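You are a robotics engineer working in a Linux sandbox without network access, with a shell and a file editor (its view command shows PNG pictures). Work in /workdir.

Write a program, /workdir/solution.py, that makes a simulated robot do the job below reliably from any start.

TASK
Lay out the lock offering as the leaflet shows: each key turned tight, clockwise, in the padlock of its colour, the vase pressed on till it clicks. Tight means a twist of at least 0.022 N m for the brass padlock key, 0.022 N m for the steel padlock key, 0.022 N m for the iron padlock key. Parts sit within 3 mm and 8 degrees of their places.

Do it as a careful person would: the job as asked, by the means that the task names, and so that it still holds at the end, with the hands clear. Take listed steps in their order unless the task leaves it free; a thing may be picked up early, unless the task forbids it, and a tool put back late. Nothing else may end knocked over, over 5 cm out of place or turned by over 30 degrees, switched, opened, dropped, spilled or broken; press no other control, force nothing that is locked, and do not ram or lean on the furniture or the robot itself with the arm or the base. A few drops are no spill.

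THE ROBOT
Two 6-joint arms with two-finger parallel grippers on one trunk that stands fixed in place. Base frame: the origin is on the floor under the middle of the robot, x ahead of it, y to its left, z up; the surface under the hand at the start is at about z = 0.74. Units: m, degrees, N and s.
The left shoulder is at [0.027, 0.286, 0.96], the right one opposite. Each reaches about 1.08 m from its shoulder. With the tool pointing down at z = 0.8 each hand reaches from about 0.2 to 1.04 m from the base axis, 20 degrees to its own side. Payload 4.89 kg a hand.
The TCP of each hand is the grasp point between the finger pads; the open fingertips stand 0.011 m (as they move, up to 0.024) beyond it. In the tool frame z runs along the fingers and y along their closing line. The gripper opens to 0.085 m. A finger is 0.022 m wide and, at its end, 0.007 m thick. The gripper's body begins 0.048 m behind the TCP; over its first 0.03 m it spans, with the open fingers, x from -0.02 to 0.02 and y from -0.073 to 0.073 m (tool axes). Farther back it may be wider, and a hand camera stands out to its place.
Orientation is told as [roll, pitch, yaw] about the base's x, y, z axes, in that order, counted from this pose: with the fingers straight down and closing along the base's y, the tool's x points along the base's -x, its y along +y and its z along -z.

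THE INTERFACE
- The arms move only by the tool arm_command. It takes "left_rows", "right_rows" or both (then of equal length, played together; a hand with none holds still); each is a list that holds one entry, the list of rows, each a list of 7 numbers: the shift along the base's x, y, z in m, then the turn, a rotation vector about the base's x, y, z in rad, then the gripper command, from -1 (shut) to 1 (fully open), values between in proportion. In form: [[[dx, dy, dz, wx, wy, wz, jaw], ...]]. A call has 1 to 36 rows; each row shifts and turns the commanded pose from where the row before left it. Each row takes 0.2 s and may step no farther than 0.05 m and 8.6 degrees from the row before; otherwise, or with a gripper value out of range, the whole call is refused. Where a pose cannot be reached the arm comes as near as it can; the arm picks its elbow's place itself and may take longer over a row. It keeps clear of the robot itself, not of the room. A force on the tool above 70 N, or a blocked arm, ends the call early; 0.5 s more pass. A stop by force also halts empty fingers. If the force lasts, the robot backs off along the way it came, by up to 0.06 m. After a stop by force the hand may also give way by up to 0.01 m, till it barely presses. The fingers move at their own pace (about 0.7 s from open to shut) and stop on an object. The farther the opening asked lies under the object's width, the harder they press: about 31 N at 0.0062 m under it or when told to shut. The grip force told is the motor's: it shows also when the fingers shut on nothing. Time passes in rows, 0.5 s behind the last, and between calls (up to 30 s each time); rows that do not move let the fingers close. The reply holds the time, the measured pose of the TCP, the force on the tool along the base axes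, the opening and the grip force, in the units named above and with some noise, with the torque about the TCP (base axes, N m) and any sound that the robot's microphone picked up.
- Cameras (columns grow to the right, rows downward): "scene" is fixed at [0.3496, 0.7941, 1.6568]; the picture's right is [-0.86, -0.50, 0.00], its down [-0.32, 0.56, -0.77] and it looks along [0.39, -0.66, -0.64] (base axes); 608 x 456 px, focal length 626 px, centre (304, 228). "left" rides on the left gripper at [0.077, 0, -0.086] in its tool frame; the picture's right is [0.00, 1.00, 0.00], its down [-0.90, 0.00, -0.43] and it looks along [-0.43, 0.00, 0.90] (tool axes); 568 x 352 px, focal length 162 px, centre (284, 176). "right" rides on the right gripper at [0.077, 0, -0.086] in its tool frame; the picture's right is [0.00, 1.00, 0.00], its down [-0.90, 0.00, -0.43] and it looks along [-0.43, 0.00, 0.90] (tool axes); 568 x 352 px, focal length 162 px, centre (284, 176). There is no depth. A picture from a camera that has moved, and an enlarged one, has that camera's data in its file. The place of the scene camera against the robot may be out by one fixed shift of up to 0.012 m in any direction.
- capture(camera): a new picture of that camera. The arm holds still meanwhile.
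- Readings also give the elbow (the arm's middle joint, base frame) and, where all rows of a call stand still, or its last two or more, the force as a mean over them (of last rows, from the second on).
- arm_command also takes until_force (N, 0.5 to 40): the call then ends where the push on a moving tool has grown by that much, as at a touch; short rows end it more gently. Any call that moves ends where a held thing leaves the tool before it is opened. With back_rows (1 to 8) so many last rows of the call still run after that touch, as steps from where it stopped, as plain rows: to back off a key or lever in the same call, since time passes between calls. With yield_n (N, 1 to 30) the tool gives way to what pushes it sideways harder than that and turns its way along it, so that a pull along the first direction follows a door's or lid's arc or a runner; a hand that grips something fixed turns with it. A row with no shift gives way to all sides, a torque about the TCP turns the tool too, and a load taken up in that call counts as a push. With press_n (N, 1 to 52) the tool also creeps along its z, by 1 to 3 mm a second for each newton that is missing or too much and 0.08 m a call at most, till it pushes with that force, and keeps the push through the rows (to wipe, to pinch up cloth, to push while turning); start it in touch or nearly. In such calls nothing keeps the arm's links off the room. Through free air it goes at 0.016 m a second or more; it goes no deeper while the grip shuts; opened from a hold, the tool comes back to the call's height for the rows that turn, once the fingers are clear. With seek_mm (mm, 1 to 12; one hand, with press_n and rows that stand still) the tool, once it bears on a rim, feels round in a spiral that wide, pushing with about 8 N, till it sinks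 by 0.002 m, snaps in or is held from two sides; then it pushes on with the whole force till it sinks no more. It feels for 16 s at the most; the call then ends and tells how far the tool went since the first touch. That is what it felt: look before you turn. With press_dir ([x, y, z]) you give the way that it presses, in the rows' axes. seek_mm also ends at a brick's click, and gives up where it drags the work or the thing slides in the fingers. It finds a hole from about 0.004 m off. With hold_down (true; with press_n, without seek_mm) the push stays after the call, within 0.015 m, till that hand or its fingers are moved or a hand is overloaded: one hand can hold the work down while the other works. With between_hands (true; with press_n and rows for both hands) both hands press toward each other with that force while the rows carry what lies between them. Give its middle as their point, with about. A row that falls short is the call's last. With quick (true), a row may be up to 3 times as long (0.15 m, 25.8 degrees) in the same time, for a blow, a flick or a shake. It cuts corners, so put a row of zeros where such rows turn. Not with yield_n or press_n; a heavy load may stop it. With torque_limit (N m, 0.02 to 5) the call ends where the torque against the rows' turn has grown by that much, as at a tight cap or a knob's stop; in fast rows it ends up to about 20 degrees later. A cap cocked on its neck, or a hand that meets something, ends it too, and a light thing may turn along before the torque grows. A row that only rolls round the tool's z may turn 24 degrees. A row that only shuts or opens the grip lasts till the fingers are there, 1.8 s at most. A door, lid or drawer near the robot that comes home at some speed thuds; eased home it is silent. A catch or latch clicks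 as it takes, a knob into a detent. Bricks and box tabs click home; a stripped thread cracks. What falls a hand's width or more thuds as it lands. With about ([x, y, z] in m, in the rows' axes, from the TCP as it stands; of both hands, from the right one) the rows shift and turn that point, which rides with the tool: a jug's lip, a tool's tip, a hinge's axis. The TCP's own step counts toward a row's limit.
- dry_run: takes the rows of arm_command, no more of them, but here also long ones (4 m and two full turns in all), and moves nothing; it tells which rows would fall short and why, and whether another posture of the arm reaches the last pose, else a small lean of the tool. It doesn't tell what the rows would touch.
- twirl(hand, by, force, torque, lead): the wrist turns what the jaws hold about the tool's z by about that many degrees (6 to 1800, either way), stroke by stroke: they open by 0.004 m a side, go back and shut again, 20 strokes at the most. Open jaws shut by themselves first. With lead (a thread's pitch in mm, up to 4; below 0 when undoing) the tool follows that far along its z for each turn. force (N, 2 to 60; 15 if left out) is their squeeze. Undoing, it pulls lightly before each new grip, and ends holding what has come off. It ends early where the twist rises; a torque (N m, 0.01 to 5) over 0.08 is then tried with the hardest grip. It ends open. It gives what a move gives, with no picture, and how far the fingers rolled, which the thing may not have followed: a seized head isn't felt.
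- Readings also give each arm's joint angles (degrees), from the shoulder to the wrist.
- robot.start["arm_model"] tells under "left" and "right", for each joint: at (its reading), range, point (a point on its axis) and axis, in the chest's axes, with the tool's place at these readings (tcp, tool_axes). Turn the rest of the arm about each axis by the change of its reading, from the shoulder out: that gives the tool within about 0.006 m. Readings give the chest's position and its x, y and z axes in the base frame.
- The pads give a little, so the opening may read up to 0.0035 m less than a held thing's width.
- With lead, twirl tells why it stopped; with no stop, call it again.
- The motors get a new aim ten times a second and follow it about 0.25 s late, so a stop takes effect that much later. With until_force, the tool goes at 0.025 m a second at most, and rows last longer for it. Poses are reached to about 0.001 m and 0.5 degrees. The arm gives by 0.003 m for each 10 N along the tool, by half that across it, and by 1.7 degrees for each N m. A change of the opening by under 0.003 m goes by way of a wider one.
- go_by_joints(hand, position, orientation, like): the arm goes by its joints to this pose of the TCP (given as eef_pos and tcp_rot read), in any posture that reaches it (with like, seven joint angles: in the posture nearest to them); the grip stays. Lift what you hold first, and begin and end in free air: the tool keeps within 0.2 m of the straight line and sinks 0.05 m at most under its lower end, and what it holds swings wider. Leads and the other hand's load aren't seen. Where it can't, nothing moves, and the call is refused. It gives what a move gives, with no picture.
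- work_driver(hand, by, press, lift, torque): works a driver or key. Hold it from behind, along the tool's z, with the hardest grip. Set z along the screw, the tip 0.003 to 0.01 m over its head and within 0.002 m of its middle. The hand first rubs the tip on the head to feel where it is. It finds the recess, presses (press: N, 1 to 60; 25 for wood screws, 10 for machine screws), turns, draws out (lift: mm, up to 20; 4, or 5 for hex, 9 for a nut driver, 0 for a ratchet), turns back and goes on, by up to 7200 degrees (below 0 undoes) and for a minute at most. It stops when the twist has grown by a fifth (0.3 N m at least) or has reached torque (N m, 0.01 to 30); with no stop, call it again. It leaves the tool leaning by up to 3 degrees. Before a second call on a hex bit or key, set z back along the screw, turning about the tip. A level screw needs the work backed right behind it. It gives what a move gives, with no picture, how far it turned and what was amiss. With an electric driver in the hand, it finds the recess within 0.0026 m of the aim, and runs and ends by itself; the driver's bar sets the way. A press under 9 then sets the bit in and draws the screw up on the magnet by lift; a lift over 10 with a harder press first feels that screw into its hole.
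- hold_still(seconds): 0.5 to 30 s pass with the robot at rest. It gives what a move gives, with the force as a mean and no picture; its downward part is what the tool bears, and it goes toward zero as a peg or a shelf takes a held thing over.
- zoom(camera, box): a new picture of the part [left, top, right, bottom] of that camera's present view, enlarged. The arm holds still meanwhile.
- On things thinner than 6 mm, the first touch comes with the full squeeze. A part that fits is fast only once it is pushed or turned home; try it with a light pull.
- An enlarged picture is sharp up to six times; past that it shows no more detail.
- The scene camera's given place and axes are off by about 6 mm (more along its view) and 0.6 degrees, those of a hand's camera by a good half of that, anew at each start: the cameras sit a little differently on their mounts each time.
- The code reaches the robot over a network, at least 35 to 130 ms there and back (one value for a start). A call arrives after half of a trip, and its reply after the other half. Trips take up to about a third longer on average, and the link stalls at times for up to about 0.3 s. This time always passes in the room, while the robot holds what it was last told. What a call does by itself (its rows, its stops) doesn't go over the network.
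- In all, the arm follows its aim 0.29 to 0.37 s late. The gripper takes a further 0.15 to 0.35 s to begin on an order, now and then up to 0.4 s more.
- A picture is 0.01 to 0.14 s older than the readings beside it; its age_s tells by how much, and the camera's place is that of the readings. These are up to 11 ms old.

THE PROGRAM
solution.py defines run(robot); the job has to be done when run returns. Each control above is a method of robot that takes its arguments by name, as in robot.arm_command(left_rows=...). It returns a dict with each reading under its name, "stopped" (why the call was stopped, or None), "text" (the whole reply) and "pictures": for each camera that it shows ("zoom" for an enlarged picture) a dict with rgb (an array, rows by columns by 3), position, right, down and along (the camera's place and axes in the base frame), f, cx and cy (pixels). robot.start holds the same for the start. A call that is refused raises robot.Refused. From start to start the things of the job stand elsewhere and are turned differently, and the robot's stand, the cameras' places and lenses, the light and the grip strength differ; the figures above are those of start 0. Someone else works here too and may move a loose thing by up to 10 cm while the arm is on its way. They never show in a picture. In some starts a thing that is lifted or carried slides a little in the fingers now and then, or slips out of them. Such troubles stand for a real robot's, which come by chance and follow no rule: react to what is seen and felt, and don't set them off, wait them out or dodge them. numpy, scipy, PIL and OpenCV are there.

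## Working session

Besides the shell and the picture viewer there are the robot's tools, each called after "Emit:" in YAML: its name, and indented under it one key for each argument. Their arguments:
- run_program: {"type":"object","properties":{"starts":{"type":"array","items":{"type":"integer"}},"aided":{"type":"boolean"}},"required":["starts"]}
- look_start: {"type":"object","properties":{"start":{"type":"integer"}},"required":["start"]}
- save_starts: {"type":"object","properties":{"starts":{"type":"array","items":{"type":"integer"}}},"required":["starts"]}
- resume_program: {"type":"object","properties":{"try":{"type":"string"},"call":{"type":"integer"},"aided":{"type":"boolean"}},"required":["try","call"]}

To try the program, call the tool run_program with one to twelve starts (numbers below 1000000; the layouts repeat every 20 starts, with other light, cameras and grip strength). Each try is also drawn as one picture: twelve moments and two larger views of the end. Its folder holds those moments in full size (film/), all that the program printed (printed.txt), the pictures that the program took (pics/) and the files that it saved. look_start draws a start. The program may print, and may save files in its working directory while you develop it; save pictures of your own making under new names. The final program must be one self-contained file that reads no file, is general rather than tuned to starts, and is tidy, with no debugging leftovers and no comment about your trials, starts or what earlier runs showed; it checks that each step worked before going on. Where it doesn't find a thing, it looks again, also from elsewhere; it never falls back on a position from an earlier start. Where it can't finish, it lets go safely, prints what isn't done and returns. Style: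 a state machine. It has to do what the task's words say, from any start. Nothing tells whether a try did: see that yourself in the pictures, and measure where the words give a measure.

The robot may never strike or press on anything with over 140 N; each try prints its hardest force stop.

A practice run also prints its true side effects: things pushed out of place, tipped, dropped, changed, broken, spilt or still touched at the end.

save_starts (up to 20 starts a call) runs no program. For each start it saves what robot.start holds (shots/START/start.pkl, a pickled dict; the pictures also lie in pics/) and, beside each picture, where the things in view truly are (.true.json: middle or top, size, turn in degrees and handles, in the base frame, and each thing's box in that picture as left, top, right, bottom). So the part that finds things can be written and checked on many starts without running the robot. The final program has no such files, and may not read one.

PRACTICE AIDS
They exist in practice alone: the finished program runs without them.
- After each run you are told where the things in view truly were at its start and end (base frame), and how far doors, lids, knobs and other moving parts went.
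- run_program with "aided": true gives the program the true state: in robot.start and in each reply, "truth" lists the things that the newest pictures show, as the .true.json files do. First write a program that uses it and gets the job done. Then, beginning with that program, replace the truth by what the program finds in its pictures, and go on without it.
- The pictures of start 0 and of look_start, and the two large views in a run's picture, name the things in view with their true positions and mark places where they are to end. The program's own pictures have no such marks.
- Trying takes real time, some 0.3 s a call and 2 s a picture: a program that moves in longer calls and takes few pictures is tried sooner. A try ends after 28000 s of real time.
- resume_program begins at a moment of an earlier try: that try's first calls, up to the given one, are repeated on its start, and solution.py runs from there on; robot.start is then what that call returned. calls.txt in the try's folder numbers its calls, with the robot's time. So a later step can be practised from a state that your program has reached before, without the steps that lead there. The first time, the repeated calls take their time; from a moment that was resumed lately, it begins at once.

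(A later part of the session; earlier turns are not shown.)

```bash
cd /workdir; sed -n 1,125p runs/017_start9/printed.txt | cut -c1-230
```

```text
== survey #0 t=0 
   dish (635.5,14.0,748.0) yaw -0.4 tilt 0.0  err [ 0.5 -1.  -0.5] [copper lock dish yaw -90.0 tilt 0] [array([0., 0., 0.]), array([0., 0., 0.])]
== calibrate #15 t=23 
   dish (634.8,15.2,749.0) yaw -0.0 tilt 0.0  err [-0.2  0.2  0.5] [copper lock dish yaw -90.0 tilt 0] [array([ 3.1, -0. ,  3.3]), array([-0.8, -1.1, -0.1])]
== search #36 t=64 
   track board True 0.80 d [ 0.8 -0.1 -0.1] 0.3 err [-0.   0.   0.4] [blu
   recognise [ 673. -160.  760.] cup 0.88
   recognise [467. -82. 760.] vase 0.82
   recognise [ 449. -180.  760.] rose 0.85
   recognise [550. 234. 760.] padlock 0.68
   recognise [647. 267. 760.] padlock 0.83
   recognise [744. 257. 760.] padlock 0.83
   recognise [484.  88. 760.] cup 0.75
   recognise [ 522. -281.  760.] cup 0.78
    key (727.7,-224.6,751.6) yaw 90.4 tilt 0.9  err [ 0.4  0.3 -0.3] [steel padlock key yaw -90.0 tilt 0] [[85.0, 71.0, 61.0], [89.0, 79.0, 73.0]]
    key (727.8,-180.4,751.8) yaw 90.1 tilt 1.3  err [ 0.4 -0.  -0.1] [brass padlock key yaw -90.0 tilt 0] [[102.0, 67.0, 23.0], [128.0, 85.0, 34.0]]
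    key (728.1,-133.9,751.9) yaw 89.6 tilt 2.1  err [ 0.6  0.5 -0.1] [iron padlock key yaw -90.0 tilt 0] [[38.0, 33.0, 27.0], [50.0, 46.0, 40.0]]
    cup (668.1,-159.9,749.0) yaw 0.0 tilt 0.0  err [ 0.1  0.1 -0.5] [turmeric cup yaw -14.0 tilt 0] [[166.0, 94.0, 23.0], [187.0, 107.0, 27.0]]
    vase (464.5,-84.6,740.0) yaw 0.0 tilt 0.0  err [-0.5  0.4 -0.5] [brass bud vase yaw -108.0 tilt 0] [[116.0, 89.0, 33.0], [149.0, 113.0, 42.0]]
    rose (453.3,-190.8,740.0) yaw 0.1 tilt 0.0  err [0.3 0.2 0.5] [pink rose yaw 13.0 tilt 0] []
    padlock (564.0,206.0,749.0) yaw 115.9 tilt 0.0  err [ 0.1 -1.   0. ] [iron padlock yaw 116.0 tilt 0] [[46.0, 43.0, 39.0], [50.0, 46.0, 41.0]]
    padlock (671.3,262.0,749.0) yaw 165.5 tilt 0.0  err [ 0.7  0.3 -0. ] [steel padlock yaw 166.0 tilt 0] [[172.0, 163.0, 142.0], [212.0, 195.0, 165.0]]
    padlock (754.3,231.2,749.0) yaw 104.2 tilt 0.0  err [-0.9 -1.2 -0. ] [brass padlock yaw 105.0 tilt 0] [[165.0, 129.0, 44.0], [152.0, 114.0, 35.0]]
    cup (490.8,95.2,740.0) yaw -0.0 tilt 0.0  err [-0.2  0.2 -0.5] [rice cup yaw 179.0 tilt 0] [[133.0, 96.0, 20.0], [146.0, 103.0, 27.0]]
    cup (527.7,-273.1,740.0) yaw -0.0 tilt 0.0  err [-0.3 -0.1 -0.5] [kumkum cup yaw 3.0 tilt 0] [[150.0, 38.0, 37.0], [132.0, 33.0, 32.0]]
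== prepare #73 t=143 iron padlock
   plan left cost 0.8 hold 14.5,4,0.0,40 lean 0 swing 0 to (611.3,-25.4,767.2) yaw -120.0 tilt 0.0 cpu 0.4
== pick #73 t=143 iron padlock
   track padlock True 0.79 d [-0.3  0.2 -0.1] -0.2 err [-0.2 -0.7 -0.1] [iro
    (563.7,205.3,819.9) yaw 115.7 tilt 0.1  err [-0.2 -0.7 -0.2] [iron padlock yaw 116.0 tilt 0] w 39.7
== bring #89 t=170 iron padlock
   load 0.84 d [-0.6  0.9  0.3] rot [ 0.2 -0.1  0. ] err [ 0.1  1.3 -0.8] [iron padlock yaw -120.0 tilt 0]
   track dish True 0.77 d [-0.3 -0.1 -0.2] -0.4 err [-0.5  0.1  0.3] [cop
    (610.5,-25.0,837.2) yaw -120.1 tilt 0.2  err [ 0.1  1.3 -0.8] [iron padlock yaw -120.0 tilt 0] w 39.7
== put #92 t=174 iron padlock
   load 0.79 d [-0.1 -0.   0.2] rot [-0.1  0.2 -0.1] err [-0.4  1.2 -1.1] [iron padlock yaw -120.0 tilt 0]
   track dish True 0.81 d [ 0.  -0.2 -0.1] 0.0 err [-0.5 -0.1  0.2] [cop
== verify #102 t=192 iron padlock
   track dish True 0.70 d [ 0.5  0.2 -0.1] -0.0 err [0.  0.1 0.1] [copper
   judge 0.62
iron padlock: 0.8 mm off, -0.0 mm up, tilted 0.1, turned 0.1
    (610.6,-25.7,766.8) yaw -120.3 tilt 0.0  err [ 0.1  0.6 -0.2] [iron padlock yaw -120.0 tilt 0] w 85.3
== prepare #106 t=200 steel padlock
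   plan left cost 0.8 hold 14.5,4,0.0,40 lean 0 swing 0 to (611.8,56.0,766.8) yaw 119.6 tilt 0.1 cpu 0.3
== pick #106 t=200 steel padlock
   track padlock True 0.88 d [ 0.   0.2 -0.1] 0.1 err [ 0.7  0.4 -0.1] [ste
    (671.7,262.3,819.4) yaw 165.6 tilt 0.1  err [0.1 0.5 0.4] [steel padlock yaw 166.0 tilt 0] w 39.7
== bring #114 t=217 steel padlock
   load 0.81 d [-0.5 -0.8  0.2] rot [ 0.2 -0.1  0.3] err [-0.2 -0.5 -0.5] [steel padlock yaw 120.0 tilt 0]
   track dish True 0.76 d [-0.9 -0.2 -0. ] -0.0 err [-0.7 -0.1  0.1] [cop
    (612.1,53.7,836.5) yaw 119.3 tilt 0.5  err [-0.2 -0.5 -0.5] [steel padlock yaw 120.0 tilt 0] w 39.7
== put #117 t=219 steel padlock
   load 0.84 d [ 0.   0.1 -0.2] rot [-0.   0.1  0. ] err [ 0.2 -0.7  0.1] [steel padlock yaw 120.0 tilt 0]
   track dish True 0.80 d [ 0.1 -0.   0. ] -0.0 err [-0.7 -0.1  0.1] [cop
   #125 stop=stopped in row 10 (left hand): the force on the tool changed by as much as was asked; the commanded pose now lies on the row's line, as far along as the tool got heard=None F=[-0.3, -0.6, 0.1] M=[0.01, 0.02, 0.01] z=0
== verify #127 t=236 steel padlock
   track dish True 0.66 d [0.  0.1 0. ] 0.1 err [-0.6 -0.1  0.1] [cop
   judge 0.67
steel padlock: 0.7 mm off, -0.2 mm up, tilted 0.3, turned -0.1
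    (610.7,55.2,766.8) yaw 119.6 tilt 0.0  err [ 0.3 -1.1 -0.2] [steel padlock yaw 120.0 tilt 0] w 85.0
== prepare #131 t=241 brass padlock
   plan left cost 0.8 hold 14.5,4,0.0,40 lean 0 swing 0 to (681.4,14.6,766.7) yaw -0.4 tilt 0.3 cpu 0.3
== pick #131 t=241 brass padlock
   track padlock True 0.86 d [ 0.3 -0.1 -0.1] 0.1 err [-0.6 -1.3 -0.1] [bra
    (754.5,232.9,818.7) yaw 104.2 tilt 0.1  err [ 0.4 -0.5 -0.3] [brass padlock yaw 105.0 tilt 1] w 40.1
== bring #147 t=268 brass padlock
   load 0.77 d [0.1 0.6 0.3] rot [-0.5 -0.4  0.1] err [-1.4  0.2 -0.8] [brass padlock yaw 1.0 tilt 0]
   track dish True 0.67 d [0.3 0.4 0.1] 0.1 err [-0.4  0.3  0.3] [cop
    (681.7,14.2,838.2) yaw -0.0 tilt 0.4  err [-1.4  0.2 -0.8] [brass padlock yaw 1.0 tilt 0] w 40.1
== put #150 t=272 brass padlock
   load 0.86 d [ 0.4 -0.1 -0.4] rot [ 0.1  0.4 -0.2] err [-1.6 -0.1 -0.1] [brass padlock yaw 0.0 tilt 1]
   track dish True 0.85 d [-0.1  0.2  0. ] -0.1 err [-0.5  0.5  0.3] [cop
   #154 stop=stopped in row 11 (left hand): the force on the tool changed by as much as was asked; the commanded pose now lies on the row's line, as far along as the tool got heard=None F=[-0.2, -0.1, 0.3] M=[0.03, -0.01, 0.0] z=0
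== verify #156 t=285 brass padlock
   track dish True 0.68 d [ 0.2 -0.   0.1] 0.0 err [-0.4  0.5  0.4] [cop
   judge 0.64
brass padlock: 0.7 mm off, -0.2 mm up, tilted 0.2, turned -0.1
    (681.6,15.9,767.1) yaw -0.4 tilt 0.0  err [-1.5 -0.1  0.1] [brass padlock yaw 0.0 tilt 0] w 85.2
== prepare #160 t=292 steel key
   plan left cost 0.5 hold 34.0,7,0.0,24.6 lean 16 swing 0 to (610.9,55.8,772.5) yaw 119.6 tilt 0.5 cpu 0.1
== pick #160 t=292 steel key
   track key True 0.77 d [-0.3 -0.1 -0. ] -1.7 err [ 0.   0.1 -0.4] [ste
    (726.6,-225.4,820.8) yaw 88.7 tilt 1.0  err [ 0.2 -0.5 -1.1] [steel padlock key yaw -90.0 tilt 1] w 24.9
== bring #173 t=313 steel key
   load 0.57 d [ 0.4  0.3 -0.6] rot [-0.3  0.5 -0.2] err [-0.9  0.3 -0.5] [steel padlock key yaw -59.0 tilt 0]
   track padlock True 0.81 d [-0.1 -0.4 -0.2] 0.0 err [ 0.4 -0.9 -0.4] [ste
    (611.0,57.2,841.4) yaw 119.9 tilt 0.1  err [-0.9  0.3 -0.5] [steel padlock key yaw -59.0 tilt 0] w 24.9
== put #176 t=317 steel key
   load 0.49 d [ 0.2 -0.2 -0.4] rot [ 0.  -0.5 -0.2] err [-0.6 -0.3  0.2] [steel padlock key yaw -59.0 tilt 0]
   track padlock True 0.81 d [-0.1 -0.2 -0. ] 0.0 err [ 0.3 -1.  -0.5] [ste
   #182 stop=stopped in row 6 (left hand): the force on the tool changed by as much as was asked; the commanded pose now lies on the row's line, as far along as the tool got heard=None F=[1.1, -0.1, -0.2] M=[0.0, -0.02, 0.02] z=0.
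   load 0.53 d [-0.2  0.2 -0.3] rot [ 0.  -0.2 -0.1] err [-0.8 -0.5  0.4] [steel padlock key yaw -59.0 tilt 0]
   track padlock True 0.79 d [0.5 0.3 0. ] 0.2 err [-0.2 -0.8 -0.4] [ste
   #191 stop=stopped in row 5 (left hand): the force on the tool changed by as much as was asked; the commanded pose now lies on the row's line, as far along as the tool got heard=None F=[-0.4, 0.4, -0.2] M=[-0.02, 0.01, -0.04] z=
== verify #194 t=361 steel key
   track dish True 0.63 d [-2.1  2.2 -0.4] 0.2 err [-0.4 -0.3 -0. ] [cop
   track padlock True 0.57 d [-0.4  1.3 -0.2] 1.3 err [ 0.2 -0.4 -0.9] [ste
   recognise [611.  56. 795.] None 0.16
   judge 0.57
steel key: 0.4 mm off, 0.5 mm up, tilted 0.5, turned -2.0
    (609.1,58.8,772.3) yaw 119.3 tilt 0.5  err [-0.  -0.2 -0.6] [steel padlock key yaw -60.0 tilt 0] w 85.3
== tighten #198 t=368 steel key
   track key True 0.69 d [-0.4  0.6  0. ] -0.4 err [-0.4  0.4 -0.6] [ste
   #211 stop=stopped in row 24 (left hand): the torque grew by the amount asked; the commanded pose is now the measured one heard=None F=[0.5, 0.5, -0.1] M=[0.0, -0.03, 0.03] z=0.821 w=0.004
steel key: turned by 185 degrees, twist 0.030 N m
   plan left cost 0.0 hold 34.0,9,0.0,4 lean 0 swing 196 to  cpu 1.1
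== verify #213 t=406 steel key
   track dish True 0.64 d [-1.7  1.5  0.1] 0.2 err [-1.   0.2  0. ] [cop
   track padlock True 0.57 d [-0.2 -0.2  0.1] -8.0 err [ 0.4 -0.6 -0.6] [ste
   recognise [608.  59. 795.] None 0.22
   judge 0.54
steel key: 1.6 mm off, 0.2 mm up, tilted 2.8, turned 0.3
   judge 0.57
steel padlock: 0.7 mm off, -0.5 mm up, tilted 0.2, turned -6.5
    (606.9,60.2,766.4) yaw 113.5 tilt 0.3  err [ 0.4 -0.6 -0.6] [steel padlock yaw 114.0 tilt 0] w 84.8
== straighten #217 t=411 steel padlock
   track padlock True 0.74 d [-0.3  0.3  0. ] 0.3 err [ 0.  -0.4 -0.6] [ste
   plan left cost 0.8 hold 14.5,4,0.0,40 lean 0 swing 0 to (607.5,60.0,766.9) yaw 120.0 tilt 0.3 cpu 0.6
== verify #235 t=442 steel padlock
   track dish True 0.68 d [ 0.  -0.  -0.1] -0.0 err [-1.   0.2 -0.1] [cop
   judge 0.65
steel padlock: 0.5 mm off, -0.2 mm up, tilted 0.3, turned 0.2
    (608.0,60.1,766.6) yaw 120.1 tilt 0.0  err [ 0.5 -0.2 -0.4] [steel padlock yaw 121.0 tilt 0] w 85.3
== prepare #239 t=452 brass key
   plan left cost 0.5 hold 34.0,7,0.0,24.6 lean 16 swing 0 to (678.1,19.9,771.9) yaw -0.1 tilt 0.5 cpu 0.1
```

```bash
cd /workdir; f(){ sed 's/stopped in row//; s/the force on the tool changed by as much as was asked; the commanded pose now lies on the row.s line, as far along as the tool got/FORCE/; s/; the commanded pose is now the measured one//; s/heard=None//' $1 | cut -c1-170; }; f runs/017_start9/printed.txt | sed -n '126,$p' | grep -n "==\|#\|load\|^[a-z]" | grep -v "== prepare\|== pick\|== recover\|== bring\|== verify" | head -130; echo; f runs/017_start5/printed.txt | grep "  #\|^[a-z]" | head -60
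```

```text
5:   load 0.58 d [ 1.4 -0.3 -0.4] rot [1.1 2.2 0.1] err [-0.4 -0.5 -0.4] [brass padlock key yaw -180.0 tilt 3]
8:== put #256 t=478 brass key
9:   load 0.54 d [ 0.6 -0.4 -0.1] rot [-0.   0.8  0.2] err [-0.2 -0.4 -1. ] [brass padlock key yaw -180.0 tilt 1]
11:   #264 stop= 13 (left hand): FORCE  F=[-0.8, -0.9, 0.1] M=[0.01, -0.01, 0.03] z=0.8225 w=0.0248
17:brass key: 0.9 mm off, 0.1 mm up, tilted 1.0, turned -1.6
19:== tighten #270 t=502 brass key
21:   #289 stop= 17 (right hand): the torque grew by the amount asked  F=[0.1, -0.4, 0.8] M=[-0.03, -0.01, 0.06] z=0.8209 w=0.0039
22:brass key: turned by 181 degrees, twist 0.060 N m
28:brass key: 1.7 mm off, 0.0 mm up, tilted 2.4, turned -0.1
30:brass padlock: 0.7 mm off, -0.5 mm up, tilted 0.3, turned -2.4
38:   load 0.62 d [ 1.3 -0.8  0.2] rot [ 0.8  2.1 -0.3] err [ 0.3 -0.5 -0.8] [iron padlock key yaw -118.0 tilt 2]
41:== put #311 t=587 iron key
42:   load 0.59 d [ 0.1 -0.1 -0.3] rot [-0.1  0.5 -0.3] err [ 0.4 -0.2 -0.7] [iron padlock key yaw -118.0 tilt 0]
44:   #319 stop= 13 (left hand): FORCE  F=[1.3, -0.1, 0.6] M=[0.05, 0.0, -0.02] z=0.8227 w=0.0247
50:iron key: 1.4 mm off, -0.3 mm up, tilted 1.5, turned -0.2
52:== tighten #325 t=610 iron key
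54:   #338 stop= 22 (left hand): the torque grew by the amount asked  F=[-0.1, -1.2, 0.7] M=[-0.05, -0.07, 0.01] z=0.8208 w=0.0041
55:iron key: turned by 186 degrees, twist 0.010 N m
62:iron key: 1.1 mm off, 0.1 mm up, tilted 1.9, turned -0.6
64:iron padlock: 0.6 mm off, -0.5 mm up, tilted 0.4, turned -4.6
66:== straighten #344 t=653 iron padlock
73:iron padlock: 0.7 mm off, -0.1 mm up, tilted 0.2, turned 0.4
81:   load 0.81 d [0.1 0.8 0.8] rot [ 0.3  0.1 -0. ] err [-1.   0.8 -0.8] [turmeric cup yaw -15.0 tilt 0]
84:== put #382 t=719 turmeric cup
85:   load 0.78 d [ 0.   0.3 -0.2] rot [0.1 0.1 0. ] err [-0.6  0.7 -0.9] [turmeric cup yaw -15.0 tilt 0]
87:   #386 stop= 10 (left hand): FORCE  F=[0.3, -0.4, 0.6] M=[-0.01, -0.02, -0.02] z=0.8011 w=0.0293
91:turmeric cup: 0.9 mm off, -0.3 mm up, tilted 0.3, turned 0.0
99:   load 0.72 d [-0.4  0.4  0.5] rot [-0.1 -0.1  0. ] err [ 0.1  0.4 -0.7] [rice cup yaw 179.0 tilt 0]
102:== put #407 t=764 rice cup
103:   load 0.69 d [0.1 0.  0. ] rot [0.1 0.1 0. ] err [-0.7  0.3 -0.6] [rice cup yaw 179.0 tilt 0]
105:   #415 stop= 10 (left hand): FORCE  F=[0.6, -0.3, -0.1] M=[0.03, 0.0, 0.01] z=0.802 w=0.0298
110:rice cup: 0.7 mm off, -0.2 mm up, tilted 0.2, turned 0.0
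118:   load 0.85 d [-0.2  0.1  0.4] rot [-0.1 -0.2 -0. ] err [-0.2  0.6 -0.2] [kumkum cup yaw 4.0 tilt 0]
121:== put #440 t=824 kumkum cup
122:   load 0.81 d [ 0.3 -0.2 -0.4] rot [-0.1  0.2 -0. ] err [ 0.2  0.8 -0.5] [kumkum cup yaw 4.0 tilt 0]
124:   #444 stop= 10 (right hand): FORCE  F=[-0.3, 0.2, 0.7] M=[-0.01, -0.03, 0.01] z=0.8014 w=0.0288
128:kumkum cup: 0.1 mm off, -0.2 mm up, tilted 0.3, turned 0.0
136:   load 0.79 d [-0.3  0.4  0.8] rot [-0.1  0.2  0. ] err [-0.4  0.2 -0.3] [brass bud vase yaw -107.0 tilt 0]
139:== put #470 t=880 vase
140:   load 0.77 d [-0.1  0.  -0.2] rot [ 0.  0. -0.] err [ 0.2  0.2 -0.8] [brass bud vase yaw -107.0 tilt 0]
142:   #478 stop=None heard=snap F=[-6.5, -1.9, 11.5] M=[0.04, 0.15, -0.01] z=0.8111 w=0.0204
146:vase: 0.4 mm off, -0.5 mm up, tilted 0.9, turned 0.0
154:   load 0.73 d [-0.3  0.9 -0.1] rot [-1.6  1.3  0.2] err [-0.9 -0.8 -0.4] [pink rose yaw 6.0 tilt 1]
157:== put #499 t=932 rose
158:   load 0.78 d [-0.2 -0.3  0.1] rot [ 0.3  0.  -0. ] err [-1.5 -0.5  0.4] [pink rose yaw 14.0 tilt 2]
160:   #507 stop= 9 (left hand): FORCE  F=[0.0, -0.5, 0.2] M=[0.01, -0.04, -0.03] z=0.8615 w=0.0365
161:   load 0.79 d [-0.3  0.3  0.1] rot [-0.4 -0.3  0.1] err [-1.2 -0.2 -0.6] [pink rose yaw 14.0 tilt 2]
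166:rose: 3.2 mm off, -0.0 mm up, tilted 6.8, turned 0.0
168:== review #522 t=969 
185:vase: 0.4 mm off, -0.7 mm up, tilted 1.1, turned 0.0
190:turmeric cup: 1.1 mm off, -0.2 mm up, tilted 0.2, turned 0.0
192:== review #536 t=997 
212:kumkum cup: 0.2 mm off, -0.1 mm up, tilted 0.1, turned 0.0
217:vase: 0.2 mm off, -0.2 mm up, tilted 0.5, turned 0.0
225:   load 0.86 d [-6.3  1.4  1.2] rot [-1.4 -6.7  0.2] err [ 1.2  0.2 -1.7] [pink rose yaw 12.0 tilt 7]
228:== put #573 t=1060 rose
229:   load 0.85 d [ 0.1 -0.  -0.1] rot [ 0.1  0.1 -0. ] err [ 1.2  0.1 -1.1] [pink rose yaw 19.0 tilt 1]
231:   #581 stop= 10 (left hand): FORCE  F=[0.1, 0.4, -0.6] M=[0.01, -0.03, 0.0] z=0.8605 w=0.0365
232:   load 0.87 d [ 0.   0.4 -0. ] rot [-0.2  0.1  0. ] err [ 0.7  0.2 -1.2] [pink rose yaw 19.0 tilt 1]
234:   #588 stop= 9 (left hand): FORCE  F=[0.0, -0.2, 0.4] M=[0.01, -0.05, 0.0] z=0.8611 w=0.0365
235:   #589 stop= 4 (left hand): it sank and bears again, or is held from two sides  F=[-0.4, 0.3, 0.9] M=[0.0, -0.02, 0.01] z=0.8425 w=0.0365
239:rose: 3.9 mm off, -0.1 mm up, tilted 6.1, turned 0.0
241:== review #595 t=1101 
262:vase: 0.0 mm off, -0.3 mm up, tilted 0.2, turned 0.0
267:turmeric cup: 1.0 mm off, -0.1 mm up, tilted 0.2, turned 0.0
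275:   load 0.85 d [-5.6 -0.1  0.5] rot [ 0.6 -8.1 -0. ] err [ 0.4  0.3 -0.8] [pink rose yaw 22.0 tilt 7]
278:== put #628 t=1160 rose
279:   load 0.87 d [ 0.   0.2 -0.1] rot [0.1 1.3 0. ] err [-0.   0.2 -0.5] [pink rose yaw 28.0 tilt 1]
281:   #636 stop= 21 (left hand): FORCE  F=[0.9, -0.1, 0.3] M=[0.02, -0.02, -0.02] z=0.8429 w=0.0362
292:   load 0.86 d [-18.   -0.    5.1] rot [  0.1 -18.5  -0. ] err [ 6.7 -2.9 -4.6] [pink rose yaw 22.0 tilt 8]
295:== put #656 t=1207 rose
296:   load 0.87 d [-0.1 -0.  -0. ] rot [-0.1 -0.1 -0. ] err [ 5.6 -1.9 -7.6] [pink rose yaw 24.0 tilt 10]
298:   #664 stop= 10 (left hand): FORCE  F=[0.6, 0.4, 0.8] M=[-0.01, 0.0, -0.02] z=0.8644 w=0.0353
299:   load 0.85 d [-0.1  0.  -0. ] rot [-0.2 -0.4 -0. ] err [ 5.1 -1.6 -7. ] [pink rose yaw 24.0 tilt 10]
301:   #673 stop= 11 (left hand): FORCE  F=[-0.7, 0.4, 0.6] M=[0.03, 0.01, -0.01] z=0.8645 w=0.0353
302:   #674 stop= 4 (left hand): it sank and bears again, or is held from two sides  F=[-1.4, 0.1, 1.0] M=[-0.01, 0.05, 0.02] z=0.8404 w=0.0353
309:rose, prepare: no grasp on it is clear
316:rose, prepare: no grasp on it is clear
324:rose, prepare: no grasp on it is clear
331:rose, prepare: no grasp on it is clear
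338:rose, prepare: no grasp on it is clear
345:rose, prepare: no grasp on it is clear
351:== review #704 t=1390 
352:== finish #704 t=1390 
354:calls 705 t 1394 cpu 164

   #102 stop= 9 (left hand): FORCE  F=[-0.1, -0.3, -1.5] M=[0.06, -0.04, -0.01] z=0.8028 w=0.0391
   #111 stop= 10 (left hand): FORCE  F=[0.8, 0.5, 0.5] M=[0.0, -0.03, 0.0] z=0.8002 w=0.0391
iron padlock: 0.3 mm off, 0.0 mm up, tilted 0.1, turned 0.2
   #133 stop= 10 (left hand): the held thing left the tool  F=[-0.3, -0.2, 0.7] M=[0.02, -0.03, -0.01] z=0.8448 w=0.0002
steel padlock, pick: it slipped out of the fingers
   #160 stop= 11 (left hand): FORCE  F=[0.5, 0.5, 1.4] M=[0.02, -0.04, 0.0] z=0.8 w=0.0395
steel padlock: 0.7 mm off, -0.1 mm up, tilted 0.1, turned -0.5
   #190 stop= 8 (right hand): FORCE  F=[-0.6, 0.0, -0.2] M=[-0.02, 0.01, -0.01] z=0.8022 w=0.04
   #194 stop= 10 (right hand): FORCE  F=[0.5, 1.1, 0.4] M=[-0.01, -0.01, 0.02] z=0.7997 w=0.04
brass padlock: 0.4 mm off, -0.1 mm up, tilted 0.1, turned 0.0
   #225 stop= 15 (right hand): FORCE  F=[1.8, 0.0, -0.2] M=[0.01, 0.0, -0.01] z=0.8237 w=0.0247
steel key: 1.0 mm off, 0.7 mm up, tilted 1.6, turned 0.9
   #249 stop= 17 (right hand): the torque grew by the amount asked  F=[0.4, 1.4, -0.6] M=[0.06, -0.08, 0.01] z=0.8222 w=0.004
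steel key: turned by 182 degrees, twist 0.010 N m
steel key: 0.8 mm off, 0.5 mm up, tilted 1.6, turned 1.1
steel padlock: 0.4 mm off, -0.6 mm up, tilted 0.3, turned -3.7
steel padlock: 0.4 mm off, -0.1 mm up, tilted 0.1, turned -0.5
   #303 stop= 13 (right hand): FORCE  F=[0.7, 0.6, -0.1] M=[0.02, -0.03, 0.0] z=0.8223 w=0.025
brass key: 1.1 mm off, 0.4 mm up, tilted 1.6, turned 0.6
   #323 stop= 4 (right hand): FORCE  F=[-0.2, 0.4, -0.6] M=[-0.01, -0.02, -0.02] z=0.8233 w=0.0042
   #325 stop= 22 (right hand): the torque grew by the amount asked  F=[-0.1, -0.5, 0.1] M=[0.04, -0.01, 0.08] z=0.8233 w=0.0042
brass key: turned by 186 degrees, twist 0.080 N m
brass key: 0.5 mm off, -0.1 mm up, tilted 0.8, turned 1.4
brass padlock: 0.5 mm off, -0.5 mm up, tilted 0.5, turned -5.7
brass padlock: 0.4 mm off, -0.1 mm up, tilted 0.1, turned 0.0
   #376 stop= 14 (right hand): FORCE  F=[1.6, -0.9, -0.3] M=[0.02, -0.02, -0.02] z=0.8232 w=0.0246
iron key: 1.1 mm off, -0.2 mm up, tilted 1.3, turned 0.1
   #398 stop= 25 (right hand): the torque grew by the amount asked  F=[0.2, 0.1, 0.1] M=[-0.02, 0.01, 0.07] z=0.8208 w=0.0041
iron key: turned by 188 degrees, twist 0.070 N m
iron key: 0.1 mm off, 0.5 mm up, tilted 1.1, turned 2.8
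iron padlock: 0.5 mm off, -0.1 mm up, tilted 0.2, turned -6.1
iron padlock: 0.7 mm off, -0.0 mm up, tilted 0.1, turned 0.6
   #447 stop= 10 (right hand): FORCE  F=[0.1, 0.3, 1.0] M=[0.0, -0.02, 0.04] z=0.8015 w=0.0298
turmeric cup: 0.6 mm off, -0.2 mm up, tilted 0.2, turned 0.0
   #474 stop= 11 (right hand): FORCE  F=[0.0, 0.5, 0.5] M=[0.0, 0.01, 0.01] z=0.8022 w=0.0293
kumkum cup: 0.6 mm off, -0.3 mm up, tilted 0.3, turned 0.0
   #503 stop= 11 (right hand): FORCE  F=[0.0, 0.3, 0.1] M=[0.03, 0.02, -0.04] z=0.8014 w=0.0298
rice cup: 0.5 mm off, -0.2 mm up, tilted 0.2, turned 0.0
   #528 stop=None heard=snap F=[-3.2, -2.5, 12.2] M=[-0.04, 0.07, 0.04] z=0.8103 w=0.0212
vase: 0.4 mm off, -0.3 mm up, tilted 0.8, turned 0.0
rose: 3.7 mm off, 0.6 mm up, tilted 4.5, turned 0.0
rose: 3.4 mm off, 0.4 mm up, tilted 4.5, turned 0.0
vase: 0.4 mm off, -0.8 mm up, tilted 1.5, turned 0.0
rose: 4.3 mm off, 0.9 mm up, tilted 4.7, turned 0.0
vase, prepare: no grasp on it is clear
vase, prepare: no grasp on it is clear
vase, prepare: no grasp on it is clear
vase, prepare: no grasp on it is clear
vase, prepare: no grasp on it is clear
vase, prepare: no grasp on it is clear
kumkum cup: 0.8 mm off, -0.1 mm up, tilted 0.2, turned 0.0
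calls 631 t 1198 cpu 128
```

```bash
cd /workdir; ls; wc -l src/*.py dev/*.py; cat dev/build.sh
```

```text
dev
pics
runs
shots
solution.py
src
start0
v
   302 src/a_geom.py
   112 src/b_shapes.py
   158 src/c_arm.py
   256 src/d_view.py
   261 src/e_world.py
   268 src/f_plan.py
   570 src/g_job.py
    39 dev/base0.py
    71 dev/base1.py
    41 dev/cal0.py
    66 dev/collect.py
    13 dev/dm.py
    55 dev/ds.py
    15 dev/hg.py
  1927 dev/lib.py
    41 dev/meas.py
    33 dev/meas2.py
    11 dev/mont.py
    66 dev/opt.py
    20 dev/ortho0.py
    73 dev/spy.py
     9 dev/t1.py
    16 dev/t2.py
     8 dev/t3.py
    11 dev/t4.py
     6 dev/t5.py
    28 dev/t6.py
    11 dev/t7.py
    15 dev/t8.py
    35 dev/t9.py
  4537 total
cd /workdir; cat src/[a-z]_*.py > dev/lib.py; cp dev/lib.py solution.py; [ -n "$1" ] && cat $1 >> solution.py; true
```

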